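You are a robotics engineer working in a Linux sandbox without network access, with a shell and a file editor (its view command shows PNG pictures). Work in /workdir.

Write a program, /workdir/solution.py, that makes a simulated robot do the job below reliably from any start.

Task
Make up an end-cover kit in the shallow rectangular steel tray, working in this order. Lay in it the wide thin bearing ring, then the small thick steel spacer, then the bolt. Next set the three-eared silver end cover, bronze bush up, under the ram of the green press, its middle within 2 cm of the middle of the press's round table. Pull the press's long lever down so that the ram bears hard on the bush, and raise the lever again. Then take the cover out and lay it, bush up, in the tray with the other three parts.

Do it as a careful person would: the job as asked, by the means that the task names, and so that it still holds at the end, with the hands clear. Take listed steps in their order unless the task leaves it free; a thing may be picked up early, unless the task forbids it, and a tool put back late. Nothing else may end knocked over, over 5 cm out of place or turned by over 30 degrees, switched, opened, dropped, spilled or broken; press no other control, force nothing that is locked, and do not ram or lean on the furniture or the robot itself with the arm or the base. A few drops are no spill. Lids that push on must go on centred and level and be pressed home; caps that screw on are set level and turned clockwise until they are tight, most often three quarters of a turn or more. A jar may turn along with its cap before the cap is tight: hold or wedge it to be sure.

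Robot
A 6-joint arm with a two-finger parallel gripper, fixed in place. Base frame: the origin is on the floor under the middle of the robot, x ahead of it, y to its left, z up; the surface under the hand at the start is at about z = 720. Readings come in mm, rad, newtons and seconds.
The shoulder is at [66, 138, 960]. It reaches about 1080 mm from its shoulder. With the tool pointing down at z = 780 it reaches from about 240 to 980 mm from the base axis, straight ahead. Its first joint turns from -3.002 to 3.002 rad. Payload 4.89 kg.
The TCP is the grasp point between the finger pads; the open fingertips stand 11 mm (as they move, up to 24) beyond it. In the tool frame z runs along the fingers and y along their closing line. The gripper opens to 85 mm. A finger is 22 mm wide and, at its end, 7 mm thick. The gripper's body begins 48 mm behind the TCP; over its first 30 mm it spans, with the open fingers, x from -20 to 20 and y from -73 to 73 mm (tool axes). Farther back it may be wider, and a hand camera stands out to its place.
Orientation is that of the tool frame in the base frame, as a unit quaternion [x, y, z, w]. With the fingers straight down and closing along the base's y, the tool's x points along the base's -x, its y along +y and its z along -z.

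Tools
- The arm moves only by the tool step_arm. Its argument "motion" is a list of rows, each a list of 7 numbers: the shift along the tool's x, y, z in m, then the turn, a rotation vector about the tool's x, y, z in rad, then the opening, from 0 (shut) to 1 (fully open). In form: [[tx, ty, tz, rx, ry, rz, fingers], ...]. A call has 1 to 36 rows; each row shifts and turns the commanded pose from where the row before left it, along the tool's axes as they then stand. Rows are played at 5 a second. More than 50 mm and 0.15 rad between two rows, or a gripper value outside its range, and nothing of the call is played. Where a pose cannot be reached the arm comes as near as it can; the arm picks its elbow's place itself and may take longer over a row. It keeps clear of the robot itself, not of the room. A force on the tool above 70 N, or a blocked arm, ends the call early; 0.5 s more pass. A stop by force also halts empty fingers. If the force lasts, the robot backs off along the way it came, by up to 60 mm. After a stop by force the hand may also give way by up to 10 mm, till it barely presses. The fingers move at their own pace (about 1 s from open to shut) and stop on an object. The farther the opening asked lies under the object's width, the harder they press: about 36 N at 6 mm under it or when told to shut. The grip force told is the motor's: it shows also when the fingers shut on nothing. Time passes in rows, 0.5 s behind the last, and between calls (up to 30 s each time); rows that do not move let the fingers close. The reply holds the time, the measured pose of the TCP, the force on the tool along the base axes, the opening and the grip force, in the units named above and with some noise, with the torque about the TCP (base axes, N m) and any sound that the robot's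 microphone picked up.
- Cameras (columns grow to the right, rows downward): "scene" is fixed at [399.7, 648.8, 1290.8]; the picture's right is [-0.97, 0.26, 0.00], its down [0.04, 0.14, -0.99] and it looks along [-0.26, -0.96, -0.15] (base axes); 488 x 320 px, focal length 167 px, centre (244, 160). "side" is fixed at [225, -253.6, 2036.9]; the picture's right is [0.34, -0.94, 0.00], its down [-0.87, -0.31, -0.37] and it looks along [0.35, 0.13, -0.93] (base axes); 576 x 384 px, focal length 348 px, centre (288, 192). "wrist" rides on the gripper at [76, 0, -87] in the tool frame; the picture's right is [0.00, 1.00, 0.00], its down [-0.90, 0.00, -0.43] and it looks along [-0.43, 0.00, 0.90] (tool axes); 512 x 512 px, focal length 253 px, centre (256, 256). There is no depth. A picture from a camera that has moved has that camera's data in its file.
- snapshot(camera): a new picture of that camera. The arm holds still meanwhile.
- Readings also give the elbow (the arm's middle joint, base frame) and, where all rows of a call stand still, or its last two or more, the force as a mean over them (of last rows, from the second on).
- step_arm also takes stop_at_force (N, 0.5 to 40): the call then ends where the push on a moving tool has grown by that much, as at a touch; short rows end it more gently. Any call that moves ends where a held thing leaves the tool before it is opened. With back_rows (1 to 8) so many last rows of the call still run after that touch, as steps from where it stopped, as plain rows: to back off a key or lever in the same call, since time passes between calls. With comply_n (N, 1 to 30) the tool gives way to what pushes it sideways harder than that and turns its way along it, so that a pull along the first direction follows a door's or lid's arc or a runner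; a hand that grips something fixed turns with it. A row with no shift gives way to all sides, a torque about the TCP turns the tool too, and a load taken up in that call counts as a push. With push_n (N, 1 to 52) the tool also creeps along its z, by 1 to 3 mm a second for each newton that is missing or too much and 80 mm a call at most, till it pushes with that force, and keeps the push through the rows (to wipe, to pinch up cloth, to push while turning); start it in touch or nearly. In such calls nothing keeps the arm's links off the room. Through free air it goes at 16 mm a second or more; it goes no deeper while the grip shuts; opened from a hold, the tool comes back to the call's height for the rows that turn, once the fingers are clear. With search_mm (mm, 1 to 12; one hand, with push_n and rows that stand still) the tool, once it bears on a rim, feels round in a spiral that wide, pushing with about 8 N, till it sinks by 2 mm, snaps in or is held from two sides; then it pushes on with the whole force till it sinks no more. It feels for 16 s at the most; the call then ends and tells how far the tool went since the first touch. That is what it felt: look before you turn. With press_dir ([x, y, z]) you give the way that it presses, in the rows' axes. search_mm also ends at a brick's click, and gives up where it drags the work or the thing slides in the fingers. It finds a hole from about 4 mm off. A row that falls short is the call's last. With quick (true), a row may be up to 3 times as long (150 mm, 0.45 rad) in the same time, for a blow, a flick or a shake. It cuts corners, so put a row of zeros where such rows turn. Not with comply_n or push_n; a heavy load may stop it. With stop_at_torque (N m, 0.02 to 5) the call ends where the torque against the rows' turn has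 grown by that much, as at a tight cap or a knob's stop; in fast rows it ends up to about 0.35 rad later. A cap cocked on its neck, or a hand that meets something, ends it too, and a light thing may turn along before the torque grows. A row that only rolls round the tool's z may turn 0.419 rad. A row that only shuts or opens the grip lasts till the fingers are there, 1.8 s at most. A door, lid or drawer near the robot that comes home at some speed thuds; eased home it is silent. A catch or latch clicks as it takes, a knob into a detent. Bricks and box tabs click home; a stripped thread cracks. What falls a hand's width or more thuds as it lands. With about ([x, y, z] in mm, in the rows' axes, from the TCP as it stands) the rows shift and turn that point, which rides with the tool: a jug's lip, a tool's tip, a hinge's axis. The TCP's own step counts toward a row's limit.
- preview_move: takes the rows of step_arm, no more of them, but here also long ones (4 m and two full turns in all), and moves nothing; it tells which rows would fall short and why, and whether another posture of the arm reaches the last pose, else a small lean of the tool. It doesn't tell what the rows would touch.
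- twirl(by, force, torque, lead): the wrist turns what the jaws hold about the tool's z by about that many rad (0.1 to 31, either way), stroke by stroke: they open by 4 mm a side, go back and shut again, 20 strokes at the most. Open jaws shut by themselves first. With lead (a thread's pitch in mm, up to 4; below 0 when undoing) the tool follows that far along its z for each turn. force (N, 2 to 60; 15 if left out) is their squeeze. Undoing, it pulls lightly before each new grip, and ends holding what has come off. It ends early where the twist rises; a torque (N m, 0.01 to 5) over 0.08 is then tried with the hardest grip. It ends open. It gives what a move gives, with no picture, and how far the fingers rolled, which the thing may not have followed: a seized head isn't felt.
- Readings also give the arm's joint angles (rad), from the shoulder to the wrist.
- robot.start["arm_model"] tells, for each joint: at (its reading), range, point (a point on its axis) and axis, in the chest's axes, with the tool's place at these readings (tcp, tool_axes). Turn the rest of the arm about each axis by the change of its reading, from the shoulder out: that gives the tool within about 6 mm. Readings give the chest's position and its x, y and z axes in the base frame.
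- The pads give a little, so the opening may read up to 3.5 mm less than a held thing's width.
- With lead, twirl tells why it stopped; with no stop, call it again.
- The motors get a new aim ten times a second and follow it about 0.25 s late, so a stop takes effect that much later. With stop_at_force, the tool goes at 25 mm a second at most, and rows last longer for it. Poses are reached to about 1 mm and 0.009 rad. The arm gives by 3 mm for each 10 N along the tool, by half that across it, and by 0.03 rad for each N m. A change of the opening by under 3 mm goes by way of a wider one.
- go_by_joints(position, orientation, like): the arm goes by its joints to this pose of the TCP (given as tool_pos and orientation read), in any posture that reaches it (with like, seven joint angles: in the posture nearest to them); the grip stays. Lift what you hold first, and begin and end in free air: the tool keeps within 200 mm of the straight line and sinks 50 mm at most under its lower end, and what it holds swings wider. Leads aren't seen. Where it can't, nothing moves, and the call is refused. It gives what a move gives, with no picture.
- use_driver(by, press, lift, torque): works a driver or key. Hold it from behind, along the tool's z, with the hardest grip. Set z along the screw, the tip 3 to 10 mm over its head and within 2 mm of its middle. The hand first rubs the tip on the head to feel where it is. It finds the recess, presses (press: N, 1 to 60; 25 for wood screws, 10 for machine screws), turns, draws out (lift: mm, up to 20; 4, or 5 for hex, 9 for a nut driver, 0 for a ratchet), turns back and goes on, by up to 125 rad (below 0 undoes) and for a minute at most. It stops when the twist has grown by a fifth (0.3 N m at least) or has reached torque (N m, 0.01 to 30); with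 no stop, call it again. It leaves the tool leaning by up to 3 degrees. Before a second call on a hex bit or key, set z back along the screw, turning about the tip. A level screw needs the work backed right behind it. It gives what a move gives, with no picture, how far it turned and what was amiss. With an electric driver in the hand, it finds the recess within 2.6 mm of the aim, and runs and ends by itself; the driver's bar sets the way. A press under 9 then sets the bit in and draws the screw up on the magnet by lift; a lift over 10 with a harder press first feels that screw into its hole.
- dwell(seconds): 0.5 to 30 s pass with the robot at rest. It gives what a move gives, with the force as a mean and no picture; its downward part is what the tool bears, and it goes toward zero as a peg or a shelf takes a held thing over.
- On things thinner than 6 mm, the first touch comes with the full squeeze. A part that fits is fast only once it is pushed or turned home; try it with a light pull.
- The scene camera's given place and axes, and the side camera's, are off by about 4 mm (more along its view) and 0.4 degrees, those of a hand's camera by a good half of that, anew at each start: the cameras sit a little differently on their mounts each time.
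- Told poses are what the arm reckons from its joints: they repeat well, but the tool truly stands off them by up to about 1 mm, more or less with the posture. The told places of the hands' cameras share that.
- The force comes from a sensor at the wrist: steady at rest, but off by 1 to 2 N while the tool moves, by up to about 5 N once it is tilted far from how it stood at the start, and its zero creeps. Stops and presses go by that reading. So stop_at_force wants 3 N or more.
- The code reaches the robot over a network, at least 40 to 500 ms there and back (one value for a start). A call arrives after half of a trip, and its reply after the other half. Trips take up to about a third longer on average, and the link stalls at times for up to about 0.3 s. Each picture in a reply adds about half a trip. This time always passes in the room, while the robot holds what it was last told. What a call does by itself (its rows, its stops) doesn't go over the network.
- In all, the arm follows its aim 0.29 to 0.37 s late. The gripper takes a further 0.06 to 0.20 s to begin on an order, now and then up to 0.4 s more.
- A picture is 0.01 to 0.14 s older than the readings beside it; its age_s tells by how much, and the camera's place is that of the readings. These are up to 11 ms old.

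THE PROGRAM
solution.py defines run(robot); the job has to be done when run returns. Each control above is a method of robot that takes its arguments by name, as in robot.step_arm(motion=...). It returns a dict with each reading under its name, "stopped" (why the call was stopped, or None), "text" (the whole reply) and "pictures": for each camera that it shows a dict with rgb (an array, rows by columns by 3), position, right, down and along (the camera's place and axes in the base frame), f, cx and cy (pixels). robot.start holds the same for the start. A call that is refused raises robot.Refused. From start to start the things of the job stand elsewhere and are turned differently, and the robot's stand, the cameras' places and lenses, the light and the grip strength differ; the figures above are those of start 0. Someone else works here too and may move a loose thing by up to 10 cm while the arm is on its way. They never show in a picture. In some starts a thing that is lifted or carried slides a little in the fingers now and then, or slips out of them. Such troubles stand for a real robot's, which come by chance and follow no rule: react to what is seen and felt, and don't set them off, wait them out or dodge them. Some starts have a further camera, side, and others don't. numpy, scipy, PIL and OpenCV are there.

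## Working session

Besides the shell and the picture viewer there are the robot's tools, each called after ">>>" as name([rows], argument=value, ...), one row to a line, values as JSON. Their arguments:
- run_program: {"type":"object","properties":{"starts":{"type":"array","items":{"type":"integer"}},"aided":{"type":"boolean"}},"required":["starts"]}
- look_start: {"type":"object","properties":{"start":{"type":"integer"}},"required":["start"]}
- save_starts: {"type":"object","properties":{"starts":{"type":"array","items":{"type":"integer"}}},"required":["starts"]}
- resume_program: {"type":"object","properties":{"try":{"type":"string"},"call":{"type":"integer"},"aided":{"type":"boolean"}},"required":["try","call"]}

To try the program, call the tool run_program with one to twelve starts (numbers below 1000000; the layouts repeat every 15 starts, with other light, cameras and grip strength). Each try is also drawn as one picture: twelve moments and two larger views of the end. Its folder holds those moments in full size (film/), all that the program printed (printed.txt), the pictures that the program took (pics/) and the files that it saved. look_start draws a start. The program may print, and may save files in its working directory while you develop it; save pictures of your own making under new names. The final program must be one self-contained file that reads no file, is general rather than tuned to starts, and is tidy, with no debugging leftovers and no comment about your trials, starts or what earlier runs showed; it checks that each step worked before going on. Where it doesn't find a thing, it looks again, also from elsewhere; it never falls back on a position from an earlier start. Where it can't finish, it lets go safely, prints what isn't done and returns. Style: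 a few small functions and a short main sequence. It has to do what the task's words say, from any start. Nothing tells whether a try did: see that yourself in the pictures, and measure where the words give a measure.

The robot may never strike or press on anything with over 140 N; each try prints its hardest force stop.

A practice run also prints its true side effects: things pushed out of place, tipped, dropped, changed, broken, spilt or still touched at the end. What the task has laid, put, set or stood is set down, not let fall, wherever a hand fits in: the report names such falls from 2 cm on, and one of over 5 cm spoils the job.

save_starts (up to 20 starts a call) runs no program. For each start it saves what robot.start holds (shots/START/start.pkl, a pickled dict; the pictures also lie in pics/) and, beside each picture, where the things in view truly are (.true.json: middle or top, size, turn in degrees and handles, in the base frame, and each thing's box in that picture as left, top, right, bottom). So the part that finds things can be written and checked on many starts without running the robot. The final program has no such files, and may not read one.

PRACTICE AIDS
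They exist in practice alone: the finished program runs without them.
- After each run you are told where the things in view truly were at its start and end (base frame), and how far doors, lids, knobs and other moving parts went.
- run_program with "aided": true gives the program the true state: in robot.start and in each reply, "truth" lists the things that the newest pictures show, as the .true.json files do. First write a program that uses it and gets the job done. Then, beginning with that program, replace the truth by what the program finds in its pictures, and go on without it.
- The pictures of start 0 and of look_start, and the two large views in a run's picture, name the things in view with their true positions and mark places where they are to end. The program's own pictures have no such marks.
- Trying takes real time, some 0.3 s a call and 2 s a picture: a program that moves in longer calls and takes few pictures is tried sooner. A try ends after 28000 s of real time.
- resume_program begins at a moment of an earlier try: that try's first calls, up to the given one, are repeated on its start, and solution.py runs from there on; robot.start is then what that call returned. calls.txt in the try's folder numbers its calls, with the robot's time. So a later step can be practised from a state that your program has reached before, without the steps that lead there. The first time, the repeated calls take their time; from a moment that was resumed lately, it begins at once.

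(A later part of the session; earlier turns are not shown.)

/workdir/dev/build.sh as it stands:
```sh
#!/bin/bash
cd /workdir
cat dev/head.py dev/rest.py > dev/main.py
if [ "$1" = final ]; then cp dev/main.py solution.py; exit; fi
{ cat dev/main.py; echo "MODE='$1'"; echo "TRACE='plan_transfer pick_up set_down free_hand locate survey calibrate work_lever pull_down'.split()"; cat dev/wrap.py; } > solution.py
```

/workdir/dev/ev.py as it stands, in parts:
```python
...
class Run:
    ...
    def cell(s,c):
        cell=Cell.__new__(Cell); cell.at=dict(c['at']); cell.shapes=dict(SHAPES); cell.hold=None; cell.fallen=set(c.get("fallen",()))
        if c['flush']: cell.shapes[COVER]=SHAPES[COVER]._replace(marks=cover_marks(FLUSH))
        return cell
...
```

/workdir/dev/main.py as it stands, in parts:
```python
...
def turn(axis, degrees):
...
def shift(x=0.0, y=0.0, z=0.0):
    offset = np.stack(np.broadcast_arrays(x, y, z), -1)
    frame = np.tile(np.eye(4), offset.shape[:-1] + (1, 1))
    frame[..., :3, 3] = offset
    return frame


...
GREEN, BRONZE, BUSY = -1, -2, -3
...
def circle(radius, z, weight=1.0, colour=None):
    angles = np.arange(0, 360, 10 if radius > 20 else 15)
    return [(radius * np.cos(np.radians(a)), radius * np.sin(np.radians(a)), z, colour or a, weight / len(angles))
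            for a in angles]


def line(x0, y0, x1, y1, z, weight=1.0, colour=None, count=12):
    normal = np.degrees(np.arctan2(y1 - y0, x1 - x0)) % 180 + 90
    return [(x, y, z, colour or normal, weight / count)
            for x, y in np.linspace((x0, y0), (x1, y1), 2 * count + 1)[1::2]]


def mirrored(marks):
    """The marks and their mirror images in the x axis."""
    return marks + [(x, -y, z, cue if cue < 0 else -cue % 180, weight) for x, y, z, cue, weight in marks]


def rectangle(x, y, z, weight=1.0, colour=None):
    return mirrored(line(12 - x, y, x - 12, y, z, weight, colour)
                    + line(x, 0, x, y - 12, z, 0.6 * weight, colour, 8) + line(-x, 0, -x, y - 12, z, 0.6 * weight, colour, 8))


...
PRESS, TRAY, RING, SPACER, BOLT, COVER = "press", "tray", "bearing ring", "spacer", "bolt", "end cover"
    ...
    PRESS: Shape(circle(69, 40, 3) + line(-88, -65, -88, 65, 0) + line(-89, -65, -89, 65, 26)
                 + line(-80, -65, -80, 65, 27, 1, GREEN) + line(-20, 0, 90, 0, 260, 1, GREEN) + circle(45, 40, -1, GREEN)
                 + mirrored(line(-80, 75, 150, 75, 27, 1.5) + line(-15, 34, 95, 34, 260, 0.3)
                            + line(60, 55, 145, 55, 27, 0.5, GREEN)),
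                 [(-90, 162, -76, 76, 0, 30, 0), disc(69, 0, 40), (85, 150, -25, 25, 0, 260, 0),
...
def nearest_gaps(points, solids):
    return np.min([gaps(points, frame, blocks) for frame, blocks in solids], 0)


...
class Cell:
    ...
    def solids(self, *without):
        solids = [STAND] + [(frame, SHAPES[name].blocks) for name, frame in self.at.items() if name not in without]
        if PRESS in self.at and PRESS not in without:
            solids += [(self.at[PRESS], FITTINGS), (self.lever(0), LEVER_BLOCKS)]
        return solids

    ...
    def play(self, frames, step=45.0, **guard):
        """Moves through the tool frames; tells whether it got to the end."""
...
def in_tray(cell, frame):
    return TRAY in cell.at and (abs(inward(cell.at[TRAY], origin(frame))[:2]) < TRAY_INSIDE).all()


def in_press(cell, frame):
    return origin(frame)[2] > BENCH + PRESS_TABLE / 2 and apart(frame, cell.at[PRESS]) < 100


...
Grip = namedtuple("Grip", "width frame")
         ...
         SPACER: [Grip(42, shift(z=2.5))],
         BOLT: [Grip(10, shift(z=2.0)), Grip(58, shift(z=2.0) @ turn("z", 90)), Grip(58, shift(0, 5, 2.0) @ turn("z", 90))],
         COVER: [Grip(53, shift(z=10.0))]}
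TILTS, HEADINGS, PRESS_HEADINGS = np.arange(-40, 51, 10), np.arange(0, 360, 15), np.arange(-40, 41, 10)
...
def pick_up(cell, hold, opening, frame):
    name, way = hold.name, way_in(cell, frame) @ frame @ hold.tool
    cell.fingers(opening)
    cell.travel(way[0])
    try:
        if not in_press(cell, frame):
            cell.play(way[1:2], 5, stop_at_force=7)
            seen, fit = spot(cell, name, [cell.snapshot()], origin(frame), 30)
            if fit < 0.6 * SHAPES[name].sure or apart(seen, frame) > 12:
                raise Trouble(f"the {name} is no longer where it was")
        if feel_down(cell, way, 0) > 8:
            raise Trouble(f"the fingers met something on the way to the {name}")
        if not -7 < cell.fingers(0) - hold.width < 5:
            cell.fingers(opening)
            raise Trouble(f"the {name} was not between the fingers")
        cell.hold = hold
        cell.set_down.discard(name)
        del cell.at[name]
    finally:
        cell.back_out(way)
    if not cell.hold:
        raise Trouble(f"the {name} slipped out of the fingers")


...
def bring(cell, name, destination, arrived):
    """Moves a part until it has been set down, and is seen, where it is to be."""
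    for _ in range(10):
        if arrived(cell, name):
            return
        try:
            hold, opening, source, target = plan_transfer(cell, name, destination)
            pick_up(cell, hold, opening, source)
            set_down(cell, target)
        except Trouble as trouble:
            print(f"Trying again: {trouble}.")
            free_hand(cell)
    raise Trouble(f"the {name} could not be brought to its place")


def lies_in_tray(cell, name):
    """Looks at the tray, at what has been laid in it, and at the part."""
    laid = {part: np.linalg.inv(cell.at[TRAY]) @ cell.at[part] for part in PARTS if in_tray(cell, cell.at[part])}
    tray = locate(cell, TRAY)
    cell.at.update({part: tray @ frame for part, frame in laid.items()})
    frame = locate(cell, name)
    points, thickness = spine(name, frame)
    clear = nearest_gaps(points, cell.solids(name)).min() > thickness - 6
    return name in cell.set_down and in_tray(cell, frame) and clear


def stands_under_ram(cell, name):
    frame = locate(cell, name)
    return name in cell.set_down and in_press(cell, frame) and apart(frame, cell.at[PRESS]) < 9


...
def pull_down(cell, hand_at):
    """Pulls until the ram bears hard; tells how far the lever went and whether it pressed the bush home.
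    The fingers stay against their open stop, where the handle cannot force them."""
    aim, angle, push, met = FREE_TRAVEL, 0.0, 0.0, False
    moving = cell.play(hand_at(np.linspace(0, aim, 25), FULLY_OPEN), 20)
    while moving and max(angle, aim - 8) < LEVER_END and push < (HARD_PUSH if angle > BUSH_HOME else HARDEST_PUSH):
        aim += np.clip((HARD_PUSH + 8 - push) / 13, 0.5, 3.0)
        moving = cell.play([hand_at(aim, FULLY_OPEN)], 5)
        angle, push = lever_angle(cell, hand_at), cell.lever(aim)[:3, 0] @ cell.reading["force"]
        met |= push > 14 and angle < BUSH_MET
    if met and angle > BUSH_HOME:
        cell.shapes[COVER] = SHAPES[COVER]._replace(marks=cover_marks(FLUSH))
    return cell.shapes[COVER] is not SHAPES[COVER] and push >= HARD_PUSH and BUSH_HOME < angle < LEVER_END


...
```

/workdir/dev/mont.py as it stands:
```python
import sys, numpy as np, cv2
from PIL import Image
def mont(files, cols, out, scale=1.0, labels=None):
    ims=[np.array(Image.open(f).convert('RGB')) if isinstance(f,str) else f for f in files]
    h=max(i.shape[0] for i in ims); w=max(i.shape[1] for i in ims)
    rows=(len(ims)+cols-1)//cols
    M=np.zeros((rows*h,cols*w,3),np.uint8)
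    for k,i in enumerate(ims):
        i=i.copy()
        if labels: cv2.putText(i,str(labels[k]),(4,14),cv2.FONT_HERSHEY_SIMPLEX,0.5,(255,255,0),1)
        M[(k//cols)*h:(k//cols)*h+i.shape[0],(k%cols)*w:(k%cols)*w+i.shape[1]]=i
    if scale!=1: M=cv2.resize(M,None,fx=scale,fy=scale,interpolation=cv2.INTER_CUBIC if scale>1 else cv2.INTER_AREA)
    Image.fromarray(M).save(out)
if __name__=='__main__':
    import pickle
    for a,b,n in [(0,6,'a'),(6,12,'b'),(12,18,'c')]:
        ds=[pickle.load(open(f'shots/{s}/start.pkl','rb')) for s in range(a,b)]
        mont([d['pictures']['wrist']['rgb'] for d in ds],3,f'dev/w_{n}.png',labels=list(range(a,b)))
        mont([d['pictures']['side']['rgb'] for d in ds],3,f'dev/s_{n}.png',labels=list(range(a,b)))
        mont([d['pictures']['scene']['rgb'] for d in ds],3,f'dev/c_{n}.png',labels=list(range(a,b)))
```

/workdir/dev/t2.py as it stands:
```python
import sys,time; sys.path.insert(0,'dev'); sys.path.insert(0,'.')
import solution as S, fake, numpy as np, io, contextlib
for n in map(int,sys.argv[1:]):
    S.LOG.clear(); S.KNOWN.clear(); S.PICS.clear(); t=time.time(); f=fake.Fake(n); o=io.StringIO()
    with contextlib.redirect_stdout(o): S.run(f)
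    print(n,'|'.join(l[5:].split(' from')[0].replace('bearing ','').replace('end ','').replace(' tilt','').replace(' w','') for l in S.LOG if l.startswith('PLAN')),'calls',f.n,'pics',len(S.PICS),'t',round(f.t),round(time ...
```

```bash
cd /workdir && awk '/^SAB spacer rim/{f=1} /^RES spacer rim/{f=0} f' runs/014_start7/log.txt | grep -E '^(SPOT spacer|PLAN|!)' | head -12 | cut -c1-200; echo; awk '/^SAB bolt rim/{f=1} /^RES bolt rim/{f=0} f' runs/014_start7/log.txt | grep -E '^(SPOT bolt|PLAN|!)' | head -50 | cut -c1-200; cat dev/show.py; ls runs/014_start1/pics | wc -l
```

```text
SPOT spacer v=[98] r=130 fit=0.54 at [420.7 669.9 741. ] 82 err [-1.3 -7.1 29. ] 0.0 tilt 90 (1.0s)
SPOT spacer v=[98, 99] r=130 fit=0.48 at [421.2 669.4 741. ] 82 err [-0.8 -7.6 29. ] 0.0 tilt 90 (1.1s)
PLAN spacer w 42 tilt 40 from [423.8 687.2 741. ] -162 to [443.6 764.2 723. ] -90
SPOT spacer v=[100] r=30 fit=0.60 at [454.3 673.7 741. ] -16 err [32.3 -3.3 29. ] 0.0 tilt 90 (0.2s)
!  pick_up the spacer is no longer where it was
SPOT spacer v=[102] r=130 fit=0.47 at [420.2 669.4 741. ] 82 err [-1.8 -7.6 29. ] 0.0 tilt 90 (1.0s)
SPOT spacer v=[102, 103] r=130 fit=0.49 at [421.2 668.9 741. ] 82 err [-0.8 -8.1 29. ] 0.0 tilt 90 (1.2s)
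PLAN spacer w 42 tilt 40 from [423.8 686.7 741. ] -162 to [441.8 763.4 723. ] -90
SPOT spacer v=[104] r=30 fit=0.57 at [453.8 673.2 741. ] -15 err [31.8 -3.8 29. ] 0.0 tilt 90 (0.3s)
!  pick_up the spacer is no longer where it was
SPOT spacer v=[106] r=130 fit=0.47 at [421.2 669.4 741. ] 82 err [-0.8 -7.6 29. ] 0.0 tilt 90 (1.3s)
SPOT spacer v=[106, 107] r=130 fit=0.47 at [421.2 668.9 741. ] 82 err [-0.8 -8.1 29. ] 0.0 tilt 90 (1.4s)

SPOT bolt v=[24] r=130 fit=0.32 at [422.1 729.3 732.7] -174 err [-1.9  3.3 19.7] -4.8 tilt 120 (3.5s)
SPOT bolt v=[24, 25] r=130 fit=0.26 at [427.1 726.8 732.7] 180 err [ 3.1  0.8 19.7] -11.5 tilt 120 (4.1s)
SPOT bolt v=[25, 26] r=130 fit=0.25 at [298.6 604.3 720. ] 98 err [-125.4 -121.7    7. ] 87.4 tilt 120 (4.4s)
SPOT bolt v=[26, 27] r=130 fit=0.26 at [294.1 609.8 720. ] -77 err [-129.9 -116.2    7. ] -88.3 tilt 120 (4.6s)
SPOT bolt v=[28, 29, 30, 31] r=560 fit=0.21 at [183.1 144.  720. ] 164 err [-240.9 -582.     7. ] -26.6 tilt 120 (20.5s)
SPOT bolt v=[32] r=130 fit=0.26 at [200.6 140.  720. ] -13 err [-223.4 -586.     7. ] -24.4 tilt 120 (3.6s)
SPOT bolt v=[32, 33] r=130 fit=0.23 at [200.6 140.5 720. ] -15 err [-223.4 -585.5    7. ] -26.3 tilt 120 (4.0s)
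SPOT bolt v=[33, 34] r=130 fit=0.15 at [193.1 139.5 732.7] 164 err [-230.9 -586.5   19.7] -26.8 tilt 120 (4.5s)
SPOT bolt v=[28, 29, 30, 31] r=560 fit=0.21 at [ 46.1 937.7 732.7] 121 err [-377.9  211.7   19.7] -69.7 tilt 120 (19.5s)
SPOT bolt v=[35] r=130 fit=0.23 at [116.8 999.  720. ] -166 err [-307.2  273.     7. ] 3.2 tilt 120 (1.7s)
SPOT bolt v=[35, 36] r=130 fit=0.19 at [ 69.  994.3 732.7] -6 err [-355.   268.3   19.7] -17.3 tilt 120 (1.9s)
SPOT bolt v=[36, 37] r=130 fit=0.23 at [  -3.1 1003.   732.7] 28 err [-427.1  277.    19.7] 17.3 tilt 120 (2.2s)
SPOT bolt v=[37, 38] r=130 fit=0.18 at [ -5.8 997.7 720. ] -15 err [-429.8  271.7    7. ] -26.3 tilt 120 (2.0s)
SPOT bolt v=[28, 29, 30, 31] r=560 fit=0.20 at [ 41.  431.3 750. ] -145 err [-383.  -294.7   37. ] 23.6 tilt 120 (20.1s)
SPOT bolt v=[39] r=130 fit=0.22 at [ 90.5 509.8 750. ] -89 err [-333.5 -216.2   37. ] 80.2 tilt 120 (3.1s)
SPOT bolt v=[39, 40] r=130 fit=0.20 at [ 32.5 468.8 750. ] 5 err [-391.5 -257.2   37. ] -6.2 tilt 120 (3.5s)
SPOT bolt v=[40, 41] r=130 fit=0.21 at [ 35.  438.8 750. ] 78 err [-389.  -287.2   37. ] 67.3 tilt 120 (3.8s)
SPOT bolt v=[42, 43, 44, 45] r=560 fit=0.21 at [656.6 145.3 720. ] 16 err [ 232.6 -580.7    7. ] 4.6 tilt 120 (30.4s)
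SPOT bolt v=[46] r=130 fit=0.25 at [673.6 264.8 737. ] 50 err [ 249.6 -461.2   24. ] 38.7 tilt 120 (3.4s)
SPOT bolt v=[46, 47] r=130 fit=0.19 at [656.1 286.3 737. ] 16 err [ 232.1 -439.7   24. ] 5.2 tilt 120 (3.9s)
SPOT bolt v=[47, 48] r=130 fit=0.20 at [658.1 292.8 737. ] -176 err [ 234.1 -433.2   24. ] -6.7 tilt 120 (4.0s)
SPOT bolt v=[42, 43, 44, 45] r=560 fit=0.21 at [ 31.9 532.3 750. ] -72 err [-392.1 -193.7   37. ] -82.7 tilt 120 (30.6s)
SPOT bolt v=[49] r=130 fit=0.23 at [ 33.9 430.3 750. ] 94 err [-390.1 -295.7   37. ] 82.6 tilt 120 (3.2s)
SPOT bolt v=[49, 50] r=130 fit=0.20 at [ 33.4 430.8 750. ] 92 err [-390.6 -295.2   37. ] 80.7 tilt 120 (3.8s)
SPOT bolt v=[50, 51] r=130 fit=0.18 at [ 43.4 463.8 750. ] -2 err [-380.6 -262.2   37. ] -12.9 tilt 120 (4.1s)
SPOT bolt v=[42, 43, 44, 45] r=560 fit=0.20 at [303.3 517.7 732.7] 83 err [-120.7 -208.3   19.7] 72.4 tilt 120 (34.2s)
SPOT bolt v=[52] r=130 fit=0.45 at [177.3 604.7 750. ] 0 err [-246.7 -121.3   37. ] -11.0 tilt 120 (3.9s)
SPOT bolt v=[52, 53] r=130 fit=0.22 at [164.3 610.7 732.7] 8 err [-259.7 -115.3   19.7] -3.4 tilt 120 (3.5s)
SPOT bolt v=[53, 54] r=130 fit=0.26 at [164.8 604.7 720. ] 81 err [-259.2 -121.3    7. ] 70.2 tilt 120 (4.0s)
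SPOT bolt v=[54, 55] r=130 fit=0.19 at [166.3 595.9 732.7] 73 err [-257.7 -130.1   19.7] 62.0 tilt 120 (3.4s)
SPOT bolt v=[56, 57, 58, 59] r=560 fit=0.27 at [427.2 727.9 732.7] -176 err [ 3.2  1.9 19.7] -7.2 tilt 120 (28.5s)
SPOT bolt v=[60] r=130 fit=0.29 at [422.7 726.9 732.7] -178 err [-1.3  0.9 19.7] -8.6 tilt 120 (3.6s)
SPOT bolt v=[60, 61] r=130 fit=0.24 at [425.7 726.9 723. ] -1 err [ 1.7  0.9 10. ] -12.0 tilt 120 (3.8s)
SPOT bolt v=[61, 62] r=130 fit=0.24 at [297.7 605.9 720. ] 101 err [-126.3 -120.1    7. ] -89.8 tilt 120 (3.9s)
SPOT bolt v=[62, 63] r=130 fit=0.25 at [296.7 605.4 720. ] 101 err [-127.3 -120.6    7. ] -89.8 tilt 120 (3.7s)
SPOT bolt v=[56, 57, 58, 59] r=560 fit=0.22 at [1029.1  202.   720. ] 108 err [ 605.1 -524.     7. ] -83.1 tilt 120 (27.7s)
SPOT bolt v=[64] r=130 fit=0.16 at [1037.1  315.5  720. ] 76 err [ 613.1 -410.5    7. ] 65.4 tilt 120 (3.6s)
SPOT bolt v=[64, 65] r=130 fit=0.16 at [1036.6  303.5  732.7] 76 err [ 612.6 -422.5   19.7] 65.4 tilt 120 (3.9s)
SPOT bolt v=[65, 66] r=130 fit=0.15 at [1036.1  184.5  720. ] 77 err [ 612.1 -541.5    7. ] 66.3 tilt 120 (4.1s)
SPOT bolt v=[56, 57, 58, 59] r=560 fit=0.19 at [895.9 174.8 732.7] -152 err [ 471.9 -551.2   19.7] 16.8 tilt 120 (27.8s)
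SPOT bolt v=[67] r=130 fit=0.30 at [769.4 139.3 732.7] 167 err [ 345.4 -586.7   19.7] -23.9 tilt 120 (3.2s)
SPOT bolt v=[67, 68] r=130 fit=0.21 at [720.9 139.3 720. ] -167 err [ 296.9 -586.7    7. ] 1.9 tilt 120 (4.0s)
SPOT bolt v=[68, 69] r=130 fit=0.19 at [684.4 260.8 720. ] 52 err [ 260.4 -465.2    7. ] 40.6 tilt 120 (3.7s)
SPOT bolt v=[70, 71, 72, 73] r=560 fit=0.22 at [384.2 758.9 732.7] 71 err [-39.8  32.9  19.7] 59.5 tilt 120 (34.0s)
SPOT bolt v=[74] r=130 fit=0.36 at [423.2 725.9 723. ] -163 err [-0.8 -0.1 10. ] 5.7 tilt 120 (3.6s)
SPOT bolt v=[74, 75] r=130 fit=0.34 at [423.7 725.9 723. ] -163 err [-0.3 -0.1 10. ] 5.7 tilt 120 (3.9s)
!  plan_transfer there is no safe way to move the bolt
SPOT bolt v=[77] r=130 fit=0.30 at [428.3 731.9 732.7] -168 err [ 4.3  5.9 19.7] 0.9 tilt 120 (3.2s)
SPOT bolt v=[77, 78] r=130 fit=0.30 at [428.3 725.4 723. ] -178 err [ 4.3 -0.6 10. ] -8.6 tilt 120 (3.8s)
PLAN bolt w 58 tilt 10 from [428.3 725.4 723. ] 2 to [399.9 769.1 723. ] -31
from ev import *
from mont import mont
def crop(r,i,centre,half,size=300,marks=(),gamma=1):
    v=r.view(i); u,w,d=v.project(np.array([centre],float)); h=half*v.focal/d[0]; k=size/(2*h)
    A=np.array([[k,0,size/2-k*u[0]],[0,k,size/2-k*w[0]]]); im=cv2.warpAffine(r.rgb(i),A,(size,size),flags=cv2.INTER_CUBIC)
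    im=((im/255.)**gamma*255).astype(np.uint8)
    for frame,mk,col in marks:
        mk=np.array(mk); a,b,_=v.project(outward(frame,mk[:,:3]))
        for x,y,m in zip(a,b,mk): cv2.circle(im,(int((k*x+A[0,2])*8),int((k*y+A[1,2])*8)),9,(col if m[3]>=0 else (0,255,255)) if m[4]>0 else (255,128,0),-1,cv2.LINE_AA,3)
    return im
496
```

```bash
cd /workdir && ls -l --time-style=full-iso runs/014_start1/log.txt runs/014_start7/log.txt && cp dev/head.py dev/head_v3.py && cp dev/rest.py dev/rest_v3.py && python - <<'E'
import re
h=open('dev/head.py').read(); r=open('dev/rest.py').read()
def sub(s,a,b):
    assert s.count(a)==1,a
    return s.replace(a,b)
h=sub(h,'''    return mirrored(line(12 - x, y, x - 12, y, z, weight, colour)
                    + line(x, 0, x, y - 12, z, 0.6 * weight, colour, 8) + line(-x, 0, -x, y - 12, z, 0.6 * weight, colour, 8))
''','''    sides = line(x, 0, x, y - 12, z, 0.6 * weight, colour, 8) + line(-x, 0, -x, y - 12, z, 0.6 * weight, colour, 8)
    return mirrored(line(12 - x, y, x - 12, y, z, weight, colour) + sides)
''')
h=sub(h,'''                 + line(-80, -65, -80, 65, 27, 1, GREEN) + line(-20, 0, 90, 0, 260, 1, GREEN) + circle(45, 40, -1, GREEN)
''','''                 + line(-80, -65, -80, 65, 27, 1, GREEN) + line(-20, 0, 90, 0, 260, 1, GREEN)
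                 + circle(45, 40, -1, GREEN)
''')
r=sub(r,'''         BOLT: [Grip(10, shift(z=2.0)), Grip(58, shift(z=2.0) @ turn("z", 90)), Grip(58, shift(0, 5, 2.0) @ turn("z", 90))],
''','''         BOLT: [Grip(10, shift(z=2.0))] + [Grip(58, shift(0, aside, 2.0) @ turn("z", 90)) for aside in (0, 5)],
''')
r=sub(r,'''        if not in_press(cell, frame):
            cell.play(way[1:2], 5, stop_at_force=7)''','''        if not in_press(cell, frame) and name not in cell.fallen:
            cell.play(way[1:2], 5, stop_at_force=7)''')
r=sub(r,'''    """Moves a part until it has been set down, and is seen, where it is to be."""
    for _ in range(10):
        if arrived(cell, name):
            return
''','''    """Moves a part until it is seen where it is to be. One that fell there is set down anew if it can be."""
    for attempt in range(10):
        if arrived(cell, name) and (name in cell.set_down or attempt > 6):
            return
''')
r=sub(r,'''    clear = nearest_gaps(points, cell.solids(name)).min() > thickness - 6
    return name in cell.set_down and in_tray(cell, frame) and clear
''','''    return in_tray(cell, frame) and nearest_gaps(points, cell.solids(name)).min() > thickness - 6
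''')
r=sub(r,'''    return name in cell.set_down and in_press(cell, frame) and apart''','''    return in_press(cell, frame) and apart''')
r=sub(r,'''    """Pulls until the ram bears hard; tells how far the lever went and whether it pressed the bush home.
    The fingers stay against their open stop, where the handle cannot force them."""''','''    """Pulls until the ram bears hard; tells whether it pressed the bush home. The fingers stay against
    their open stop, where the handle cannot force them."""''')
open('dev/head.py','w').write(h); open('dev/rest.py','w').write(r)
E
dev/build.sh truth; awk 'length>120{print FILENAME": "FNR": "length}' dev/main.py; python -m pyflakes dev/main.py; python -m pycodestyle --max-line-length=120 dev/main.py | head; export OMP_NUM_THREADS=1 OPENBLAS_NUM_THREADS=1; timeout 200 python dev/t2.py 0 7; dev/build.sh vision
```

```text
-rw-r--r-- 1 agent agent 91441 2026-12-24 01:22:46.699065117 +0000 runs/014_start1/log.txt
-rw-r--r-- 1 agent agent 48586 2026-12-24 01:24:28.393345135 +0000 runs/014_start7/log.txt
0 ring 68 0|spacer 42 20|bolt 10 20|cover 53 50|cover 53 50|cover 53 20 calls 149 pics 49 t 289 15 zmax [94, 85, 87, 101] The kit is made up. 
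7 ring 68 0|spacer 42 10|bolt 10 10|cover 53 50|cover 53 50|cover 53 10 calls 148 pics 49 t 279 15 zmax [79, 85, 106, 100] The kit is made up. 
python3.13: No module named pyflakes
python3.13: No module named pycodestyle
```

>>> run_program(starts=[20,45,46,47,48,49,51,52,53,55], aided=true)

```text
start 20: the program ran to its end; ended at 470 s after 196 calls; force stops 0; side effects: none; picture: runs/015_start20/film.png
truly, at the start (base frame, mm): bearing outer ring middle [428.0, -553.0, 728.0], turned -118.0 degrees; steel drip tray middle [852.0, -233.0, 732.0], turned 81.0 degrees; steel spacer middle [361.0, -135.0, 729.0], turned 140.0 degrees; bolt middle [326.0, -459.0, 729.0], turned -45.0 degrees; bearing end cover middle [513.0, -127.0, 730.0], turned 173.0 degrees; arbor press table top [730.0, -400.0, 760.0], turned -90.0 degrees; press lever middle [833.0, -459.0, 1086.0], turned to -0.0 degrees (shut 0.0, open 118.0); steel drip tray top [852.0, -233.0, 723.0], turned 81.0 degrees
truly, at the end (base frame, mm): bearing outer ring middle [808.0, -195.0, 732.0], turned -97.0 degrees; steel drip tray middle [852.0, -233.0, 732.0], turned 81.0 degrees; steel spacer middle [791.0, -266.0, 733.0], turned -129.0 degrees; bolt middle [916.0, -193.0, 733.0], turned -24.0 degrees; bearing end cover middle [890.0, -259.0, 734.0], turned -144.0 degrees; arbor press table top [730.0, -400.0, 760.0], turned -90.0 degrees; press lever middle [833.0, -459.0, 1086.0], turned to -0.0 degrees (shut 0.0, open 118.0); steel drip tray top [852.0, -233.0, 723.0], turned 81.0 degrees; bronze bush middle [890.0, -259.0, 734.0], slid to 10.7 (shut 0.0, open 11.0); red degreaser wick tin middle [857.0, -30.0, 744.0], turned -90.0 degrees; gauge lifting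 lever middle [645.0, -74.0, 858.0], turned to -0.0 degrees (shut 0.0, open 60.0); gauge plunger middle [640.0, -30.0, 801.0], slid to -0.0 (shut 0.0, open 37.0); press ram middle [730.0, -400.0, 926.0], slid to 0.0 (shut 0.0, open 45.0); red swing brake lever middle [1288.0, 86.0, 776.0], turned to 0.0 degrees (shut 0.0, open 90.0)
truly, parts that move: press lever turns from 0 (shut) to 118 (open) degrees: -0 at the start, -0 to 109.6 on the way, -0 at the end; press ram slides from 0 (shut) to 45 (open) mm: 0 at the start, 0 to 38.2 on the way, 0 at the end; heater switch turns from 0 (shut) to 90 (open) degrees: 0 at the start, 0 to 0 on the way, 0 at the end; safety gear drawer slides from 0 (shut) to 360 (open) mm: 0 at the start, 0 to 0 on the way, 0 at the end; gauge lifting lever turns from 0 (shut) to 60 (open) degrees: -0 at the start, -0 to -0 on the way, -0 at the end; bronze bush slides from 0 (shut) to 11 (open) mm: 0 at the start, 0 to 10.7 on the way, 10.7 at the end; gauge plunger slides from 0 (shut) to 37 (open) mm: -0 at the start, -0 to -0 on the way, -0 at the end; black clamp lever turns from 0 (shut) to 90 (open) degrees: 0 at the start, 0 to 0 on the way, 0 at the end
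Trying again: the end cover slipped out of the fingers.
The kit is made up.

start 45: the program ran to its end; ended at 531 s after 211 calls; force stops 0; side effects: none; picture: runs/015_start45/film.png
truly, at the start (base frame, mm): bearing outer ring middle [568.0, 16.0, 728.0], turned -10.0 degrees; steel drip tray middle [914.0, -59.0, 732.0], turned 87.0 degrees; steel spacer middle [418.0, -261.0, 729.0], turned 6.0 degrees; bolt middle [271.0, -168.0, 729.0], turned 171.0 degrees; bearing end cover middle [433.0, 67.0, 730.0], turned 98.0 degrees; arbor press table top [730.0, -250.0, 760.0], turned -90.0 degrees; press lever middle [833.0, -309.0, 1086.0], turned to -0.0 degrees (shut 0.0, open 118.0); steel drip tray top [914.0, -59.0, 723.0], turned 87.0 degrees
truly, at the end (base frame, mm): bearing outer ring middle [867.0, -26.0, 732.0], turned -73.0 degrees; steel drip tray middle [914.0, -59.0, 732.0], turned 87.0 degrees; steel spacer middle [862.0, -101.0, 733.0], turned 4.0 degrees; bolt middle [968.0, -12.0, 733.0], turned -5.0 degrees; bearing end cover middle [950.0, -80.0, 734.0], turned 173.0 degrees; arbor press table top [730.0, -250.0, 760.0], turned -90.0 degrees; press lever middle [833.0, -309.0, 1086.0], turned to -0.0 degrees (shut 0.0, open 118.0); steel drip tray top [914.0, -59.0, 723.0], turned 87.0 degrees; bronze bush middle [950.0, -80.0, 734.0], slid to 10.7 (shut 0.0, open 11.0); red degreaser wick tin middle [843.0, 120.0, 744.0], turned -90.0 degrees; gauge lifting lever middle [645.0, 76.0, 858.0], turned to -0.0 degrees (shut 0.0, open 60.0); press ram middle [730.0, -250.0, 926.0], slid to 0.0 (shut 0.0, open 45.0); red swing brake lever middle [1288.0, 236.0, 776.0], turned to 0.0 degrees (shut 0.0,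 open 90.0)
truly, parts that move: press lever turns from 0 (shut) to 118 (open) degrees: -0 at the start, -0 to 109.5 on the way, -0 at the end; press ram slides from 0 (shut) to 45 (open) mm: 0 at the start, 0 to 38.2 on the way, 0 at the end; heater switch turns from 0 (shut) to 90 (open) degrees: 0 at the start, 0 to 0 on the way, 0 at the end; safety gear drawer slides from 0 (shut) to 360 (open) mm: 0 at the start, 0 to 0 on the way, 0 at the end; gauge lifting lever turns from 0 (shut) to 60 (open) degrees: -0 at the start, -0 to -0 on the way, -0 at the end; bronze bush slides from 0 (shut) to 11 (open) mm: 0 at the start, 0 to 10.7 on the way, 10.7 at the end; gauge plunger slides from 0 (shut) to 37 (open) mm: -0 at the start, -0 to -0 on the way, -0 at the end; black clamp lever turns from 0 (shut) to 90 (open) degrees: 0 at the start, 0 to 0 on the way, 0 at the end
Trying again: the end cover is no longer where it was.
The kit is made up.

start 46: the program ran to its end; ended at 496 s after 216 calls; force stops 0; side effects: none; picture: runs/015_start46/film.png
truly, at the start (base frame, mm): bearing outer ring middle [520.0, -374.0, 728.0], turned 175.0 degrees; steel drip tray middle [905.0, -237.0, 732.0], turned 88.0 degrees; steel spacer middle [278.0, -222.0, 729.0], turned -28.0 degrees; bolt middle [461.0, -60.0, 729.0], turned 64.0 degrees; bearing end cover middle [543.0, -253.0, 730.0], turned 91.0 degrees; arbor press table top [730.0, -400.0, 760.0], turned -90.0 degrees; press lever middle [833.0, -459.0, 1086.0], turned to -0.0 degrees (shut 0.0, open 118.0); steel drip tray top [905.0, -237.0, 723.0], turned 88.0 degrees
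truly, at the end (base frame, mm): bearing outer ring middle [855.0, -204.0, 732.0], turned -170.0 degrees; steel drip tray middle [905.0, -237.0, 732.0], turned 88.0 degrees; steel spacer middle [853.0, -273.0, 733.0], turned 120.0 degrees; bolt middle [952.0, -190.0, 733.0], turned -17.0 degrees; bearing end cover middle [934.0, -261.0, 734.0], turned 79.0 degrees; arbor press table top [730.0, -400.0, 760.0], turned -90.0 degrees; press lever middle [833.0, -459.0, 1086.0], turned to -0.0 degrees (shut 0.0, open 118.0); steel drip tray top [905.0, -237.0, 723.0], turned 88.0 degrees; bronze bush middle [934.0, -261.0, 734.0], slid to 10.6 (shut 0.0, open 11.0); red degreaser wick tin middle [834.0, -30.0, 744.0], turned -90.0 degrees; gauge lifting lever middle [645.0, -74.0, 858.0], turned to -0.0 degrees (shut 0.0, open 60.0); press ram middle [730.0, -400.0, 926.0], slid to 0.0 (shut 0.0, open 45.0)
truly, parts that move: press lever turns from 0 (shut) to 118 (open) degrees: -0 at the start, -0 to 109.3 on the way, -0 at the end; press ram slides from 0 (shut) to 45 (open) mm: 0 at the start, 0 to 38.2 on the way, 0 at the end; heater switch turns from 0 (shut) to 90 (open) degrees: 0 at the start, 0 to 0 on the way, 0 at the end; bronze bush slides from 0 (shut) to 11 (open) mm: 0 at the start, 0 to 10.6 on the way, 10.6 at the end; gauge lifting lever turns from 0 (shut) to 60 (open) degrees: -0 at the start, -0 to -0 on the way, -0 at the end; gauge plunger slides from 0 (shut) to 37 (open) mm: -0 at the start, -0 to -0 on the way, -0 at the end; black clamp lever turns from 0 (shut) to 90 (open) degrees: 0 at the start, 0 to 0 on the way, 0 at the end; bolts drawer slides from 0 (shut) to 360 (open) mm: 0 at the start, 0 to 0 on the way, 0 at the end
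Trying again: the bearing ring is no longer where it was.
The kit is made up.

start 47: the program ran to its end; ended at 506 s after 210 calls; force stops 0; side effects: none; picture: runs/015_start47/film.png
truly, at the start (base frame, mm): bearing outer ring middle [623.0, -275.0, 728.0], turned -47.0 degrees; steel drip tray middle [911.0, -150.0, 732.0], turned -98.0 degrees; steel spacer middle [571.0, -494.0, 729.0], turned -112.0 degrees; bolt middle [530.0, -31.0, 729.0], turned 1.0 degrees; bearing end cover middle [510.0, -142.0, 730.0], turned -96.0 degrees; arbor press table top [780.0, -350.0, 760.0], turned -90.0 degrees; press lever middle [883.0, -409.0, 1086.0], turned to -0.0 degrees (shut 0.0, open 118.0); steel drip tray top [911.0, -150.0, 723.0], turned -98.0 degrees
truly, at the end (base frame, mm): bearing outer ring middle [866.0, -112.0, 732.0], turned -54.0 degrees; steel drip tray middle [911.0, -150.0, 732.0], turned -98.0 degrees; steel spacer middle [861.0, -180.0, 733.0], turned -121.0 degrees; bolt middle [946.0, -105.0, 733.0], turned 6.0 degrees; bearing end cover middle [944.0, -174.0, 734.0], turned -120.0 degrees; arbor press table top [780.0, -350.0, 760.0], turned -90.0 degrees; press lever middle [883.0, -409.0, 1086.0], turned to -0.0 degrees (shut 0.0, open 118.0); steel drip tray top [911.0, -150.0, 723.0], turned -98.0 degrees; bronze bush middle [944.0, -174.0, 734.0], slid to 10.7 (shut 0.0, open 11.0); red degreaser wick tin middle [919.0, 20.0, 744.0], turned -90.0 degrees; gauge lifting lever middle [695.0, -24.0, 858.0], turned to -0.0 degrees (shut 0.0, open 60.0); gauge plunger middle [690.0, 20.0, 801.0], slid to -0.0 (shut 0.0, open 37.0); press ram middle [780.0, -350.0, 926.0], slid to 0.0 (shut 0.0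, open 45.0)
truly, parts that move: press lever turns from 0 (shut) to 118 (open) degrees: -0 at the start, -0 to 109.4 on the way, -0 at the end; press ram slides from 0 (shut) to 45 (open) mm: 0 at the start, 0 to 38.2 on the way, 0 at the end; heater switch turns from 0 (shut) to 90 (open) degrees: 0 at the start, 0 to 0 on the way, 0 at the end; safety gear drawer slides from 0 (shut) to 360 (open) mm: 0 at the start, 0 to 0 on the way, 0 at the end; gauge lifting lever turns from 0 (shut) to 60 (open) degrees: -0 at the start, -0 to -0 on the way, -0 at the end; bronze bush slides from 0 (shut) to 11 (open) mm: 0 at the start, 0 to 10.7 on the way, 10.7 at the end; gauge plunger slides from 0 (shut) to 37 (open) mm: -0 at the start, -0 to -0 on the way, -0 at the end; black clamp lever turns from 0 (shut) to 90 (open) degrees: 0 at the start, 0 to 0 on the way, 0 at the end
Trying again: the spacer is no longer where it was.
The kit is made up.

start 48: the program ran to its end; ended at 405 s after 185 calls; force stops 0; side effects: none; picture: runs/015_start48/film.png
truly, at the start (base frame, mm): bearing outer ring middle [518.0, -534.0, 728.0], turned -127.0 degrees; steel drip tray middle [659.0, -687.0, 732.0], turned -135.0 degrees; steel spacer middle [214.0, -633.0, 729.0], turned 95.0 degrees; bolt middle [319.0, -323.0, 729.0], turned -145.0 degrees; bearing end cover middle [439.0, -354.0, 730.0], turned -127.0 degrees; arbor press table top [446.0, -728.0, 760.0], turned -135.0 degrees; press lever middle [477.0, -842.0, 1086.0], turned to -0.0 degrees (shut 0.0, open 118.0); steel drip tray top [659.0, -687.0, 723.0], turned -135.0 degrees
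truly, at the end (base frame, mm): bearing outer ring middle [674.0, -746.0, 732.0], turned -162.0 degrees; steel drip tray middle [659.0, -687.0, 732.0], turned -135.0 degrees; steel spacer middle [706.0, -690.0, 733.0], turned 110.0 degrees; bolt middle [674.0, -634.0, 733.0], turned -60.0 degrees; bearing end cover middle [615.0, -675.0, 734.0], turned -97.0 degrees; arbor press table top [446.0, -728.0, 760.0], turned -135.0 degrees; press lever middle [477.0, -842.0, 1086.0], turned to -0.0 degrees (shut 0.0, open 118.0); steel drip tray top [659.0, -687.0, 723.0], turned -135.0 degrees; bronze bush middle [615.0, -675.0, 734.0], slid to 10.7 (shut 0.0, open 11.0); gauge lifting lever middle [616.0, -438.0, 858.0], turned to -0.0 degrees (shut 0.0, open 60.0); red degreaser wick tin middle [786.0, -546.0, 744.0], turned -135.0 degrees; gauge plunger middle [644.0, -403.0, 801.0], slid to -0.0 (shut 0.0, open 37.0); press ram middle [446.0, -728.0, 926.0], slid to 0.0 (shut 0.0, open 45.0)
truly, parts that move: press lever turns from 0 (shut) to 118 (open) degrees: -0 at the start, -0 to 109.5 on the way, -0 at the end; press ram slides from 0 (shut) to 45 (open) mm: 0 at the start, 0 to 38.2 on the way, 0 at the end; heater switch turns from 0 (shut) to 90 (open) degrees: 0 at the start, 0 to 0 on the way, 0 at the end; safety gear drawer slides from 0 (shut) to 360 (open) mm: 0 at the start, 0 to 0 on the way, 0 at the end; gauge lifting lever turns from 0 (shut) to 60 (open) degrees: -0 at the start, -0 to -0 on the way, -0 at the end; bronze bush slides from 0 (shut) to 11 (open) mm: 0 at the start, 0 to 10.7 on the way, 10.7 at the end; gauge plunger slides from 0 (shut) to 37 (open) mm: -0 at the start, -0 to -0 on the way, -0 at the end; black clamp lever turns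 from 0 (shut) to 90 (open) degrees: 0 at the start, 0 to 0 on the way, 0 at the end
The kit is made up.

start 49: the program ran to its end; ended at 625 s after 245 calls; force stops 0; side effects: none; picture: runs/015_start49/film.png
truly, at the start (base frame, mm): bearing outer ring middle [581.0, -94.0, 728.0], turned 68.0 degrees; steel drip tray middle [889.0, -170.0, 732.0], turned -90.0 degrees; steel spacer middle [480.0, -418.0, 729.0], turned -131.0 degrees; bolt middle [449.0, -45.0, 729.0], turned 135.0 degrees; bearing end cover middle [564.0, 67.0, 730.0], turned -90.0 degrees; arbor press table top [780.0, -350.0, 760.0], turned -90.0 degrees; press lever middle [883.0, -409.0, 1086.0], turned to -0.0 degrees (shut 0.0, open 118.0); steel drip tray top [889.0, -170.0, 723.0], turned -90.0 degrees
truly, at the end (base frame, mm): bearing outer ring middle [838.0, -141.0, 732.0], turned 63.0 degrees; steel drip tray middle [889.0, -170.0, 732.0], turned -90.0 degrees; steel spacer middle [838.0, -215.0, 733.0], turned -128.0 degrees; bolt middle [945.0, -122.0, 733.0], turned 164.0 degrees; bearing end cover middle [918.0, -191.0, 734.0], turned -124.0 degrees; arbor press table top [780.0, -350.0, 760.0], turned -90.0 degrees; press lever middle [883.0, -409.0, 1086.0], turned to -0.0 degrees (shut 0.0, open 118.0); steel drip tray top [889.0, -170.0, 723.0], turned -90.0 degrees; bronze bush middle [918.0, -191.0, 734.0], slid to 10.7 (shut 0.0, open 11.0); red degreaser wick tin middle [879.0, 20.0, 744.0], turned -90.0 degrees; gauge lifting lever middle [695.0, -24.0, 858.0], turned to -0.0 degrees (shut 0.0, open 60.0); press ram middle [780.0, -350.0, 926.0], slid to 0.0 (shut 0.0, open 45.0)
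truly, parts that move: press lever turns from 0 (shut) to 118 (open) degrees: -0 at the start, -0 to 109.5 on the way, -0 at the end; press ram slides from 0 (shut) to 45 (open) mm: 0 at the start, 0 to 38.2 on the way, 0 at the end; heater switch turns from 0 (shut) to 90 (open) degrees: 0 at the start, 0 to 0 on the way, 0 at the end; safety gear drawer slides from 0 (shut) to 360 (open) mm: 0 at the start, 0 to 0 on the way, 0 at the end; gauge lifting lever turns from 0 (shut) to 60 (open) degrees: -0 at the start, -0 to -0 on the way, -0 at the end; bronze bush slides from 0 (shut) to 11 (open) mm: 0 at the start, 0 to 10.7 on the way, 10.7 at the end; gauge plunger slides from 0 (shut) to 37 (open) mm: -0 at the start, -0 to -0 on the way, -0 at the end; black clamp lever turns from 0 (shut) to 90 (open) degrees: 0 at the start, 0 to 0 on the way, 0 at the end
Trying again: the bearing ring is no longer where it was.
Trying again: the end cover slipped out of the fingers.
Trying again: the end cover slipped out of the fingers.
Trying again: the end cover slipped out of the fingers.
Trying again: the end cover slipped out of the fingers.
The kit is made up.

start 51: the program ran to its end; ended at 519 s after 201 calls; force stops 0; side effects: none; picture: runs/015_start51/film.png
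truly, at the start (base frame, mm): bearing outer ring middle [523.0, -305.0, 728.0], turned -97.0 degrees; steel drip tray middle [839.0, -120.0, 732.0], turned -90.0 degrees; steel spacer middle [300.0, -445.0, 729.0], turned 156.0 degrees; bolt middle [406.0, -106.0, 729.0], turned 53.0 degrees; bearing end cover middle [539.0, -120.0, 730.0], turned -6.0 degrees; arbor press table top [730.0, -300.0, 760.0], turned -90.0 degrees; press lever middle [833.0, -359.0, 1086.0], turned to -0.0 degrees (shut 0.0, open 118.0); steel drip tray top [839.0, -120.0, 723.0], turned -90.0 degrees
truly, at the end (base frame, mm): bearing outer ring middle [789.0, -89.0, 732.0], turned -96.0 degrees; steel drip tray middle [839.0, -120.0, 732.0], turned -90.0 degrees; steel spacer middle [794.0, -157.0, 733.0], turned -173.0 degrees; bolt middle [896.0, -71.0, 733.0], turned 165.0 degrees; bearing end cover middle [873.0, -139.0, 734.0], turned -6.0 degrees; arbor press table top [730.0, -300.0, 760.0], turned -90.0 degrees; press lever middle [833.0, -359.0, 1086.0], turned to -0.0 degrees (shut 0.0, open 118.0); steel drip tray top [839.0, -120.0, 723.0], turned -90.0 degrees; bronze bush middle [873.0, -139.0, 734.0], slid to 10.7 (shut 0.0, open 11.0); red degreaser wick tin middle [829.0, 70.0, 744.0], turned -90.0 degrees; gauge lifting lever middle [645.0, 26.0, 858.0], turned to -0.0 degrees (shut 0.0, open 60.0); gauge plunger middle [640.0, 70.0, 801.0], slid to -0.0 (shut 0.0, open 37.0); press ram middle [730.0, -300.0, 926.0], slid to 0.0 (shut 0.0, open 45.0); red swing brake lever middle [1288.0, 186.0, 776.0], turned to 0.0 degrees (shut 0.0, open 90.0)
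truly, parts that move: press lever turns from 0 (shut) to 118 (open) degrees: -0 at the start, -0 to 109.5 on the way, -0 at the end; press ram slides from 0 (shut) to 45 (open) mm: 0 at the start, 0 to 38.2 on the way, 0 at the end; heater switch turns from 0 (shut) to 90 (open) degrees: 0 at the start, 0 to 0 on the way, 0 at the end; bronze bush slides from 0 (shut) to 11 (open) mm: 0 at the start, 0 to 10.7 on the way, 10.7 at the end; gauge lifting lever turns from 0 (shut) to 60 (open) degrees: -0 at the start, -0 to -0 on the way, -0 at the end; gauge plunger slides from 0 (shut) to 37 (open) mm: -0 at the start, -0 to -0 on the way, -0 at the end; black clamp lever turns from 0 (shut) to 90 (open) degrees: 0 at the start, 0 to 0 on the way, 0 at the end; gauge power key slides from 0 (shut) to 2 (open) mm: -0 at the start, -0 to -0 on the way, -0 at the end
The kit is made up.

start 52: the program ran to its end; ended at 498 s after 208 calls; force stops 0; side effects: none; picture: runs/015_start52/film.png
truly, at the start (base frame, mm): bearing outer ring middle [657.0, 291.0, 728.0], turned 147.0 degrees; steel drip tray middle [436.0, 804.0, 732.0], turned -15.0 degrees; steel spacer middle [749.0, 406.0, 729.0], turned 97.0 degrees; bolt middle [293.0, 380.0, 729.0], turned -63.0 degrees; bearing end cover middle [474.0, 589.0, 730.0], turned -6.0 degrees; arbor press table top [600.0, 630.0, 760.0], turned 0.0 degrees; press lever middle [659.0, 733.0, 1086.0], turned to -0.0 degrees (shut 0.0, open 118.0); steel drip tray top [436.0, 804.0, 723.0], turned -15.0 degrees
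truly, at the end (base frame, mm): bearing outer ring middle [393.0, 763.0, 732.0], turned 162.0 degrees; steel drip tray middle [436.0, 804.0, 732.0], turned -15.0 degrees; steel spacer middle [460.0, 750.0, 733.0], turned 113.0 degrees; bolt middle [399.0, 867.0, 733.0], turned -120.0 degrees; bearing end cover middle [463.0, 832.0, 734.0], turned -22.0 degrees; arbor press table top [600.0, 630.0, 760.0], turned 0.0 degrees; press lever middle [659.0, 733.0, 1086.0], turned to -0.0 degrees (shut 0.0, open 118.0); steel drip tray top [436.0, 804.0, 723.0], turned -15.0 degrees; bronze bush middle [463.0, 832.0, 734.0], slid to 10.7 (shut 0.0, open 11.0); red degreaser wick tin middle [230.0, 759.0, 744.0], turned 0.0 degrees; press ram middle [600.0, 630.0, 926.0], slid to 0.0 (shut 0.0, open 45.0); gauge lifting lever middle [274.0, 545.0, 858.0], turned to -0.0 degrees (shut 0.0, open 60.0); gauge plunger middle [230.0, 540.0, 801.0], slid to -0.0 (shut 0.0, open 37.0)
truly, parts that move: press lever turns from 0 (shut) to 118 (open) degrees: -0 at the start, -0 to 109.6 on the way, -0 at the end; press ram slides from 0 (shut) to 45 (open) mm: 0 at the start, 0 to 38.2 on the way, 0 at the end; heater switch turns from 0 (shut) to 90 (open) degrees: 0 at the start, 0 to 0 on the way, 0 at the end; safety gear drawer slides from 0 (shut) to 360 (open) mm: 0 at the start, 0 to 0 on the way, 0 at the end; gauge lifting lever turns from 0 (shut) to 60 (open) degrees: -0 at the start, -0 to -0 on the way, -0 at the end; bronze bush slides from 0 (shut) to 11 (open) mm: 0 at the start, 0 to 10.7 on the way, 10.7 at the end; gauge plunger slides from 0 (shut) to 37 (open) mm: -0 at the start, -0 to -0 on the way, -0 at the end; black clamp lever turns from 0 (shut) to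 90 (open) degrees: 0 at the start, 0 to 0 on the way, 0 at the end
Trying again: the bearing ring is no longer where it was.
The kit is made up.

start 53: the program ran to its end; ended at 545 s after 209 calls; force stops 0; side effects: none; picture: runs/015_start53/film.png
truly, at the start (base frame, mm): bearing outer ring middle [492.0, -439.0, 728.0], turned 54.0 degrees; steel drip tray middle [962.0, -246.0, 732.0], turned 48.0 degrees; steel spacer middle [377.0, -326.0, 729.0], turned 163.0 degrees; bolt middle [606.0, -278.0, 729.0], turned -125.0 degrees; bearing end cover middle [473.0, -119.0, 730.0], turned 1.0 degrees; arbor press table top [780.0, -450.0, 760.0], turned -90.0 degrees; press lever middle [883.0, -509.0, 1086.0], turned to -0.0 degrees (shut 0.0, open 118.0); steel drip tray top [962.0, -246.0, 723.0], turned 48.0 degrees
truly, at the end (base frame, mm): bearing outer ring middle [905.0, -233.0, 732.0], turned 116.0 degrees; steel drip tray middle [962.0, -246.0, 732.0], turned 48.0 degrees; steel spacer middle [947.0, -180.0, 733.0], turned 135.0 degrees; bolt middle [946.0, -297.0, 733.0], turned -58.0 degrees; bearing end cover middle [1006.0, -257.0, 734.0], turned 29.0 degrees; arbor press table top [780.0, -450.0, 760.0], turned -90.0 degrees; press lever middle [883.0, -509.0, 1086.0], turned to -0.0 degrees (shut 0.0, open 118.0); steel drip tray top [962.0, -246.0, 723.0], turned 48.0 degrees; bronze bush middle [1006.0, -257.0, 734.0], slid to 10.7 (shut 0.0, open 11.0); press ram middle [780.0, -450.0, 926.0], slid to 0.0 (shut 0.0, open 45.0); gauge lifting lever middle [695.0, -124.0, 858.0], turned to -0.0 degrees (shut 0.0, open 60.0); red degreaser wick tin middle [950.0, -31.0, 744.0], turned -90.0 degrees
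truly, parts that move: press lever turns from 0 (shut) to 118 (open) degrees: -0 at the start, -0 to 109.4 on the way, -0 at the end; press ram slides from 0 (shut) to 45 (open) mm: 0 at the start, 0 to 38.2 on the way, 0 at the end; heater switch turns from 0 (shut) to 90 (open) degrees: 0 at the start, 0 to 0 on the way, 0 at the end; safety gear drawer slides from 0 (shut) to 360 (open) mm: 0 at the start, 0 to 0 on the way, 0 at the end; gauge lifting lever turns from 0 (shut) to 60 (open) degrees: -0 at the start, -0 to -0 on the way, -0 at the end; gauge plunger slides from 0 (shut) to 37 (open) mm: -0 at the start, -0 to -0 on the way, -0 at the end; bronze bush slides from 0 (shut) to 11 (open) mm: 0 at the start, 0 to 10.7 on the way, 10.7 at the end; black clamp lever turns from 0 (shut) to 90 (open) degrees: 0 at the start, 0 to 0 on the way, 0 at the end
Trying again: the bolt is no longer where it was.
The kit is made up.

start 55: the program ran to its end; ended at 459 s after 185 calls; force stops 0; side effects: none; picture: runs/015_start55/film.png
truly, at the start (base frame, mm): bearing outer ring middle [483.0, -43.0, 728.0], turned -174.0 degrees; steel drip tray middle [880.0, -186.0, 732.0], turned -58.0 degrees; steel spacer middle [625.0, -246.0, 729.0], turned -119.0 degrees; bolt middle [432.0, -239.0, 729.0], turned 71.0 degrees; bearing end cover middle [531.0, -174.0, 730.0], turned -98.0 degrees; arbor press table top [730.0, -400.0, 760.0], turned -90.0 degrees; press lever middle [833.0, -459.0, 1086.0], turned to -0.0 degrees (shut 0.0, open 118.0); steel drip tray top [880.0, -186.0, 723.0], turned -58.0 degrees
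truly, at the end (base frame, mm): bearing outer ring middle [940.0, -185.0, 732.0], turned -158.0 degrees; steel drip tray middle [880.0, -186.0, 732.0], turned -58.0 degrees; steel spacer middle [895.0, -124.0, 733.0], turned -162.0 degrees; bolt middle [837.0, -154.0, 733.0], turned -165.0 degrees; bearing end cover middle [858.0, -223.0, 734.0], turned -63.0 degrees; arbor press table top [730.0, -400.0, 760.0], turned -90.0 degrees; press lever middle [833.0, -459.0, 1086.0], turned to -0.0 degrees (shut 0.0, open 118.0); steel drip tray top [880.0, -186.0, 723.0], turned -58.0 degrees; bronze bush middle [858.0, -223.0, 734.0], slid to 10.7 (shut 0.0, open 11.0); gauge lifting lever middle [645.0, -74.0, 858.0], turned to -0.0 degrees (shut 0.0, open 60.0); red degreaser wick tin middle [900.0, 26.0, 744.0], turned -90.0 degrees; gauge plunger middle [640.0, -30.0, 801.0], slid to -0.0 (shut 0.0, open 37.0); press ram middle [730.0, -400.0, 926.0], slid to 0.0 (shut 0.0, open 45.0)
truly, parts that move: press lever turns from 0 (shut) to 118 (open) degrees: -0 at the start, -0 to 109.5 on the way, -0 at the end; press ram slides from 0 (shut) to 45 (open) mm: 0 at the start, 0 to 38.2 on the way, 0 at the end; heater switch turns from 0 (shut) to 90 (open) degrees: 0 at the start, 0 to 0 on the way, 0 at the end; bronze bush slides from 0 (shut) to 11 (open) mm: 0 at the start, 0 to 10.7 on the way, 10.7 at the end; gauge lifting lever turns from 0 (shut) to 60 (open) degrees: -0 at the start, -0 to -0 on the way, -0 at the end; gauge plunger slides from 0 (shut) to 37 (open) mm: -0 at the start, -0 to -0 on the way, -0 at the end; gauge power key slides from 0 (shut) to 2 (open) mm: -0 at the start, -0 to -0 on the way, -0 at the end; black clamp lever turns from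 0 (shut) to 90 (open) degrees: 0 at the start, 0 to 0 on the way, 0 at the end
The kit is made up.
```

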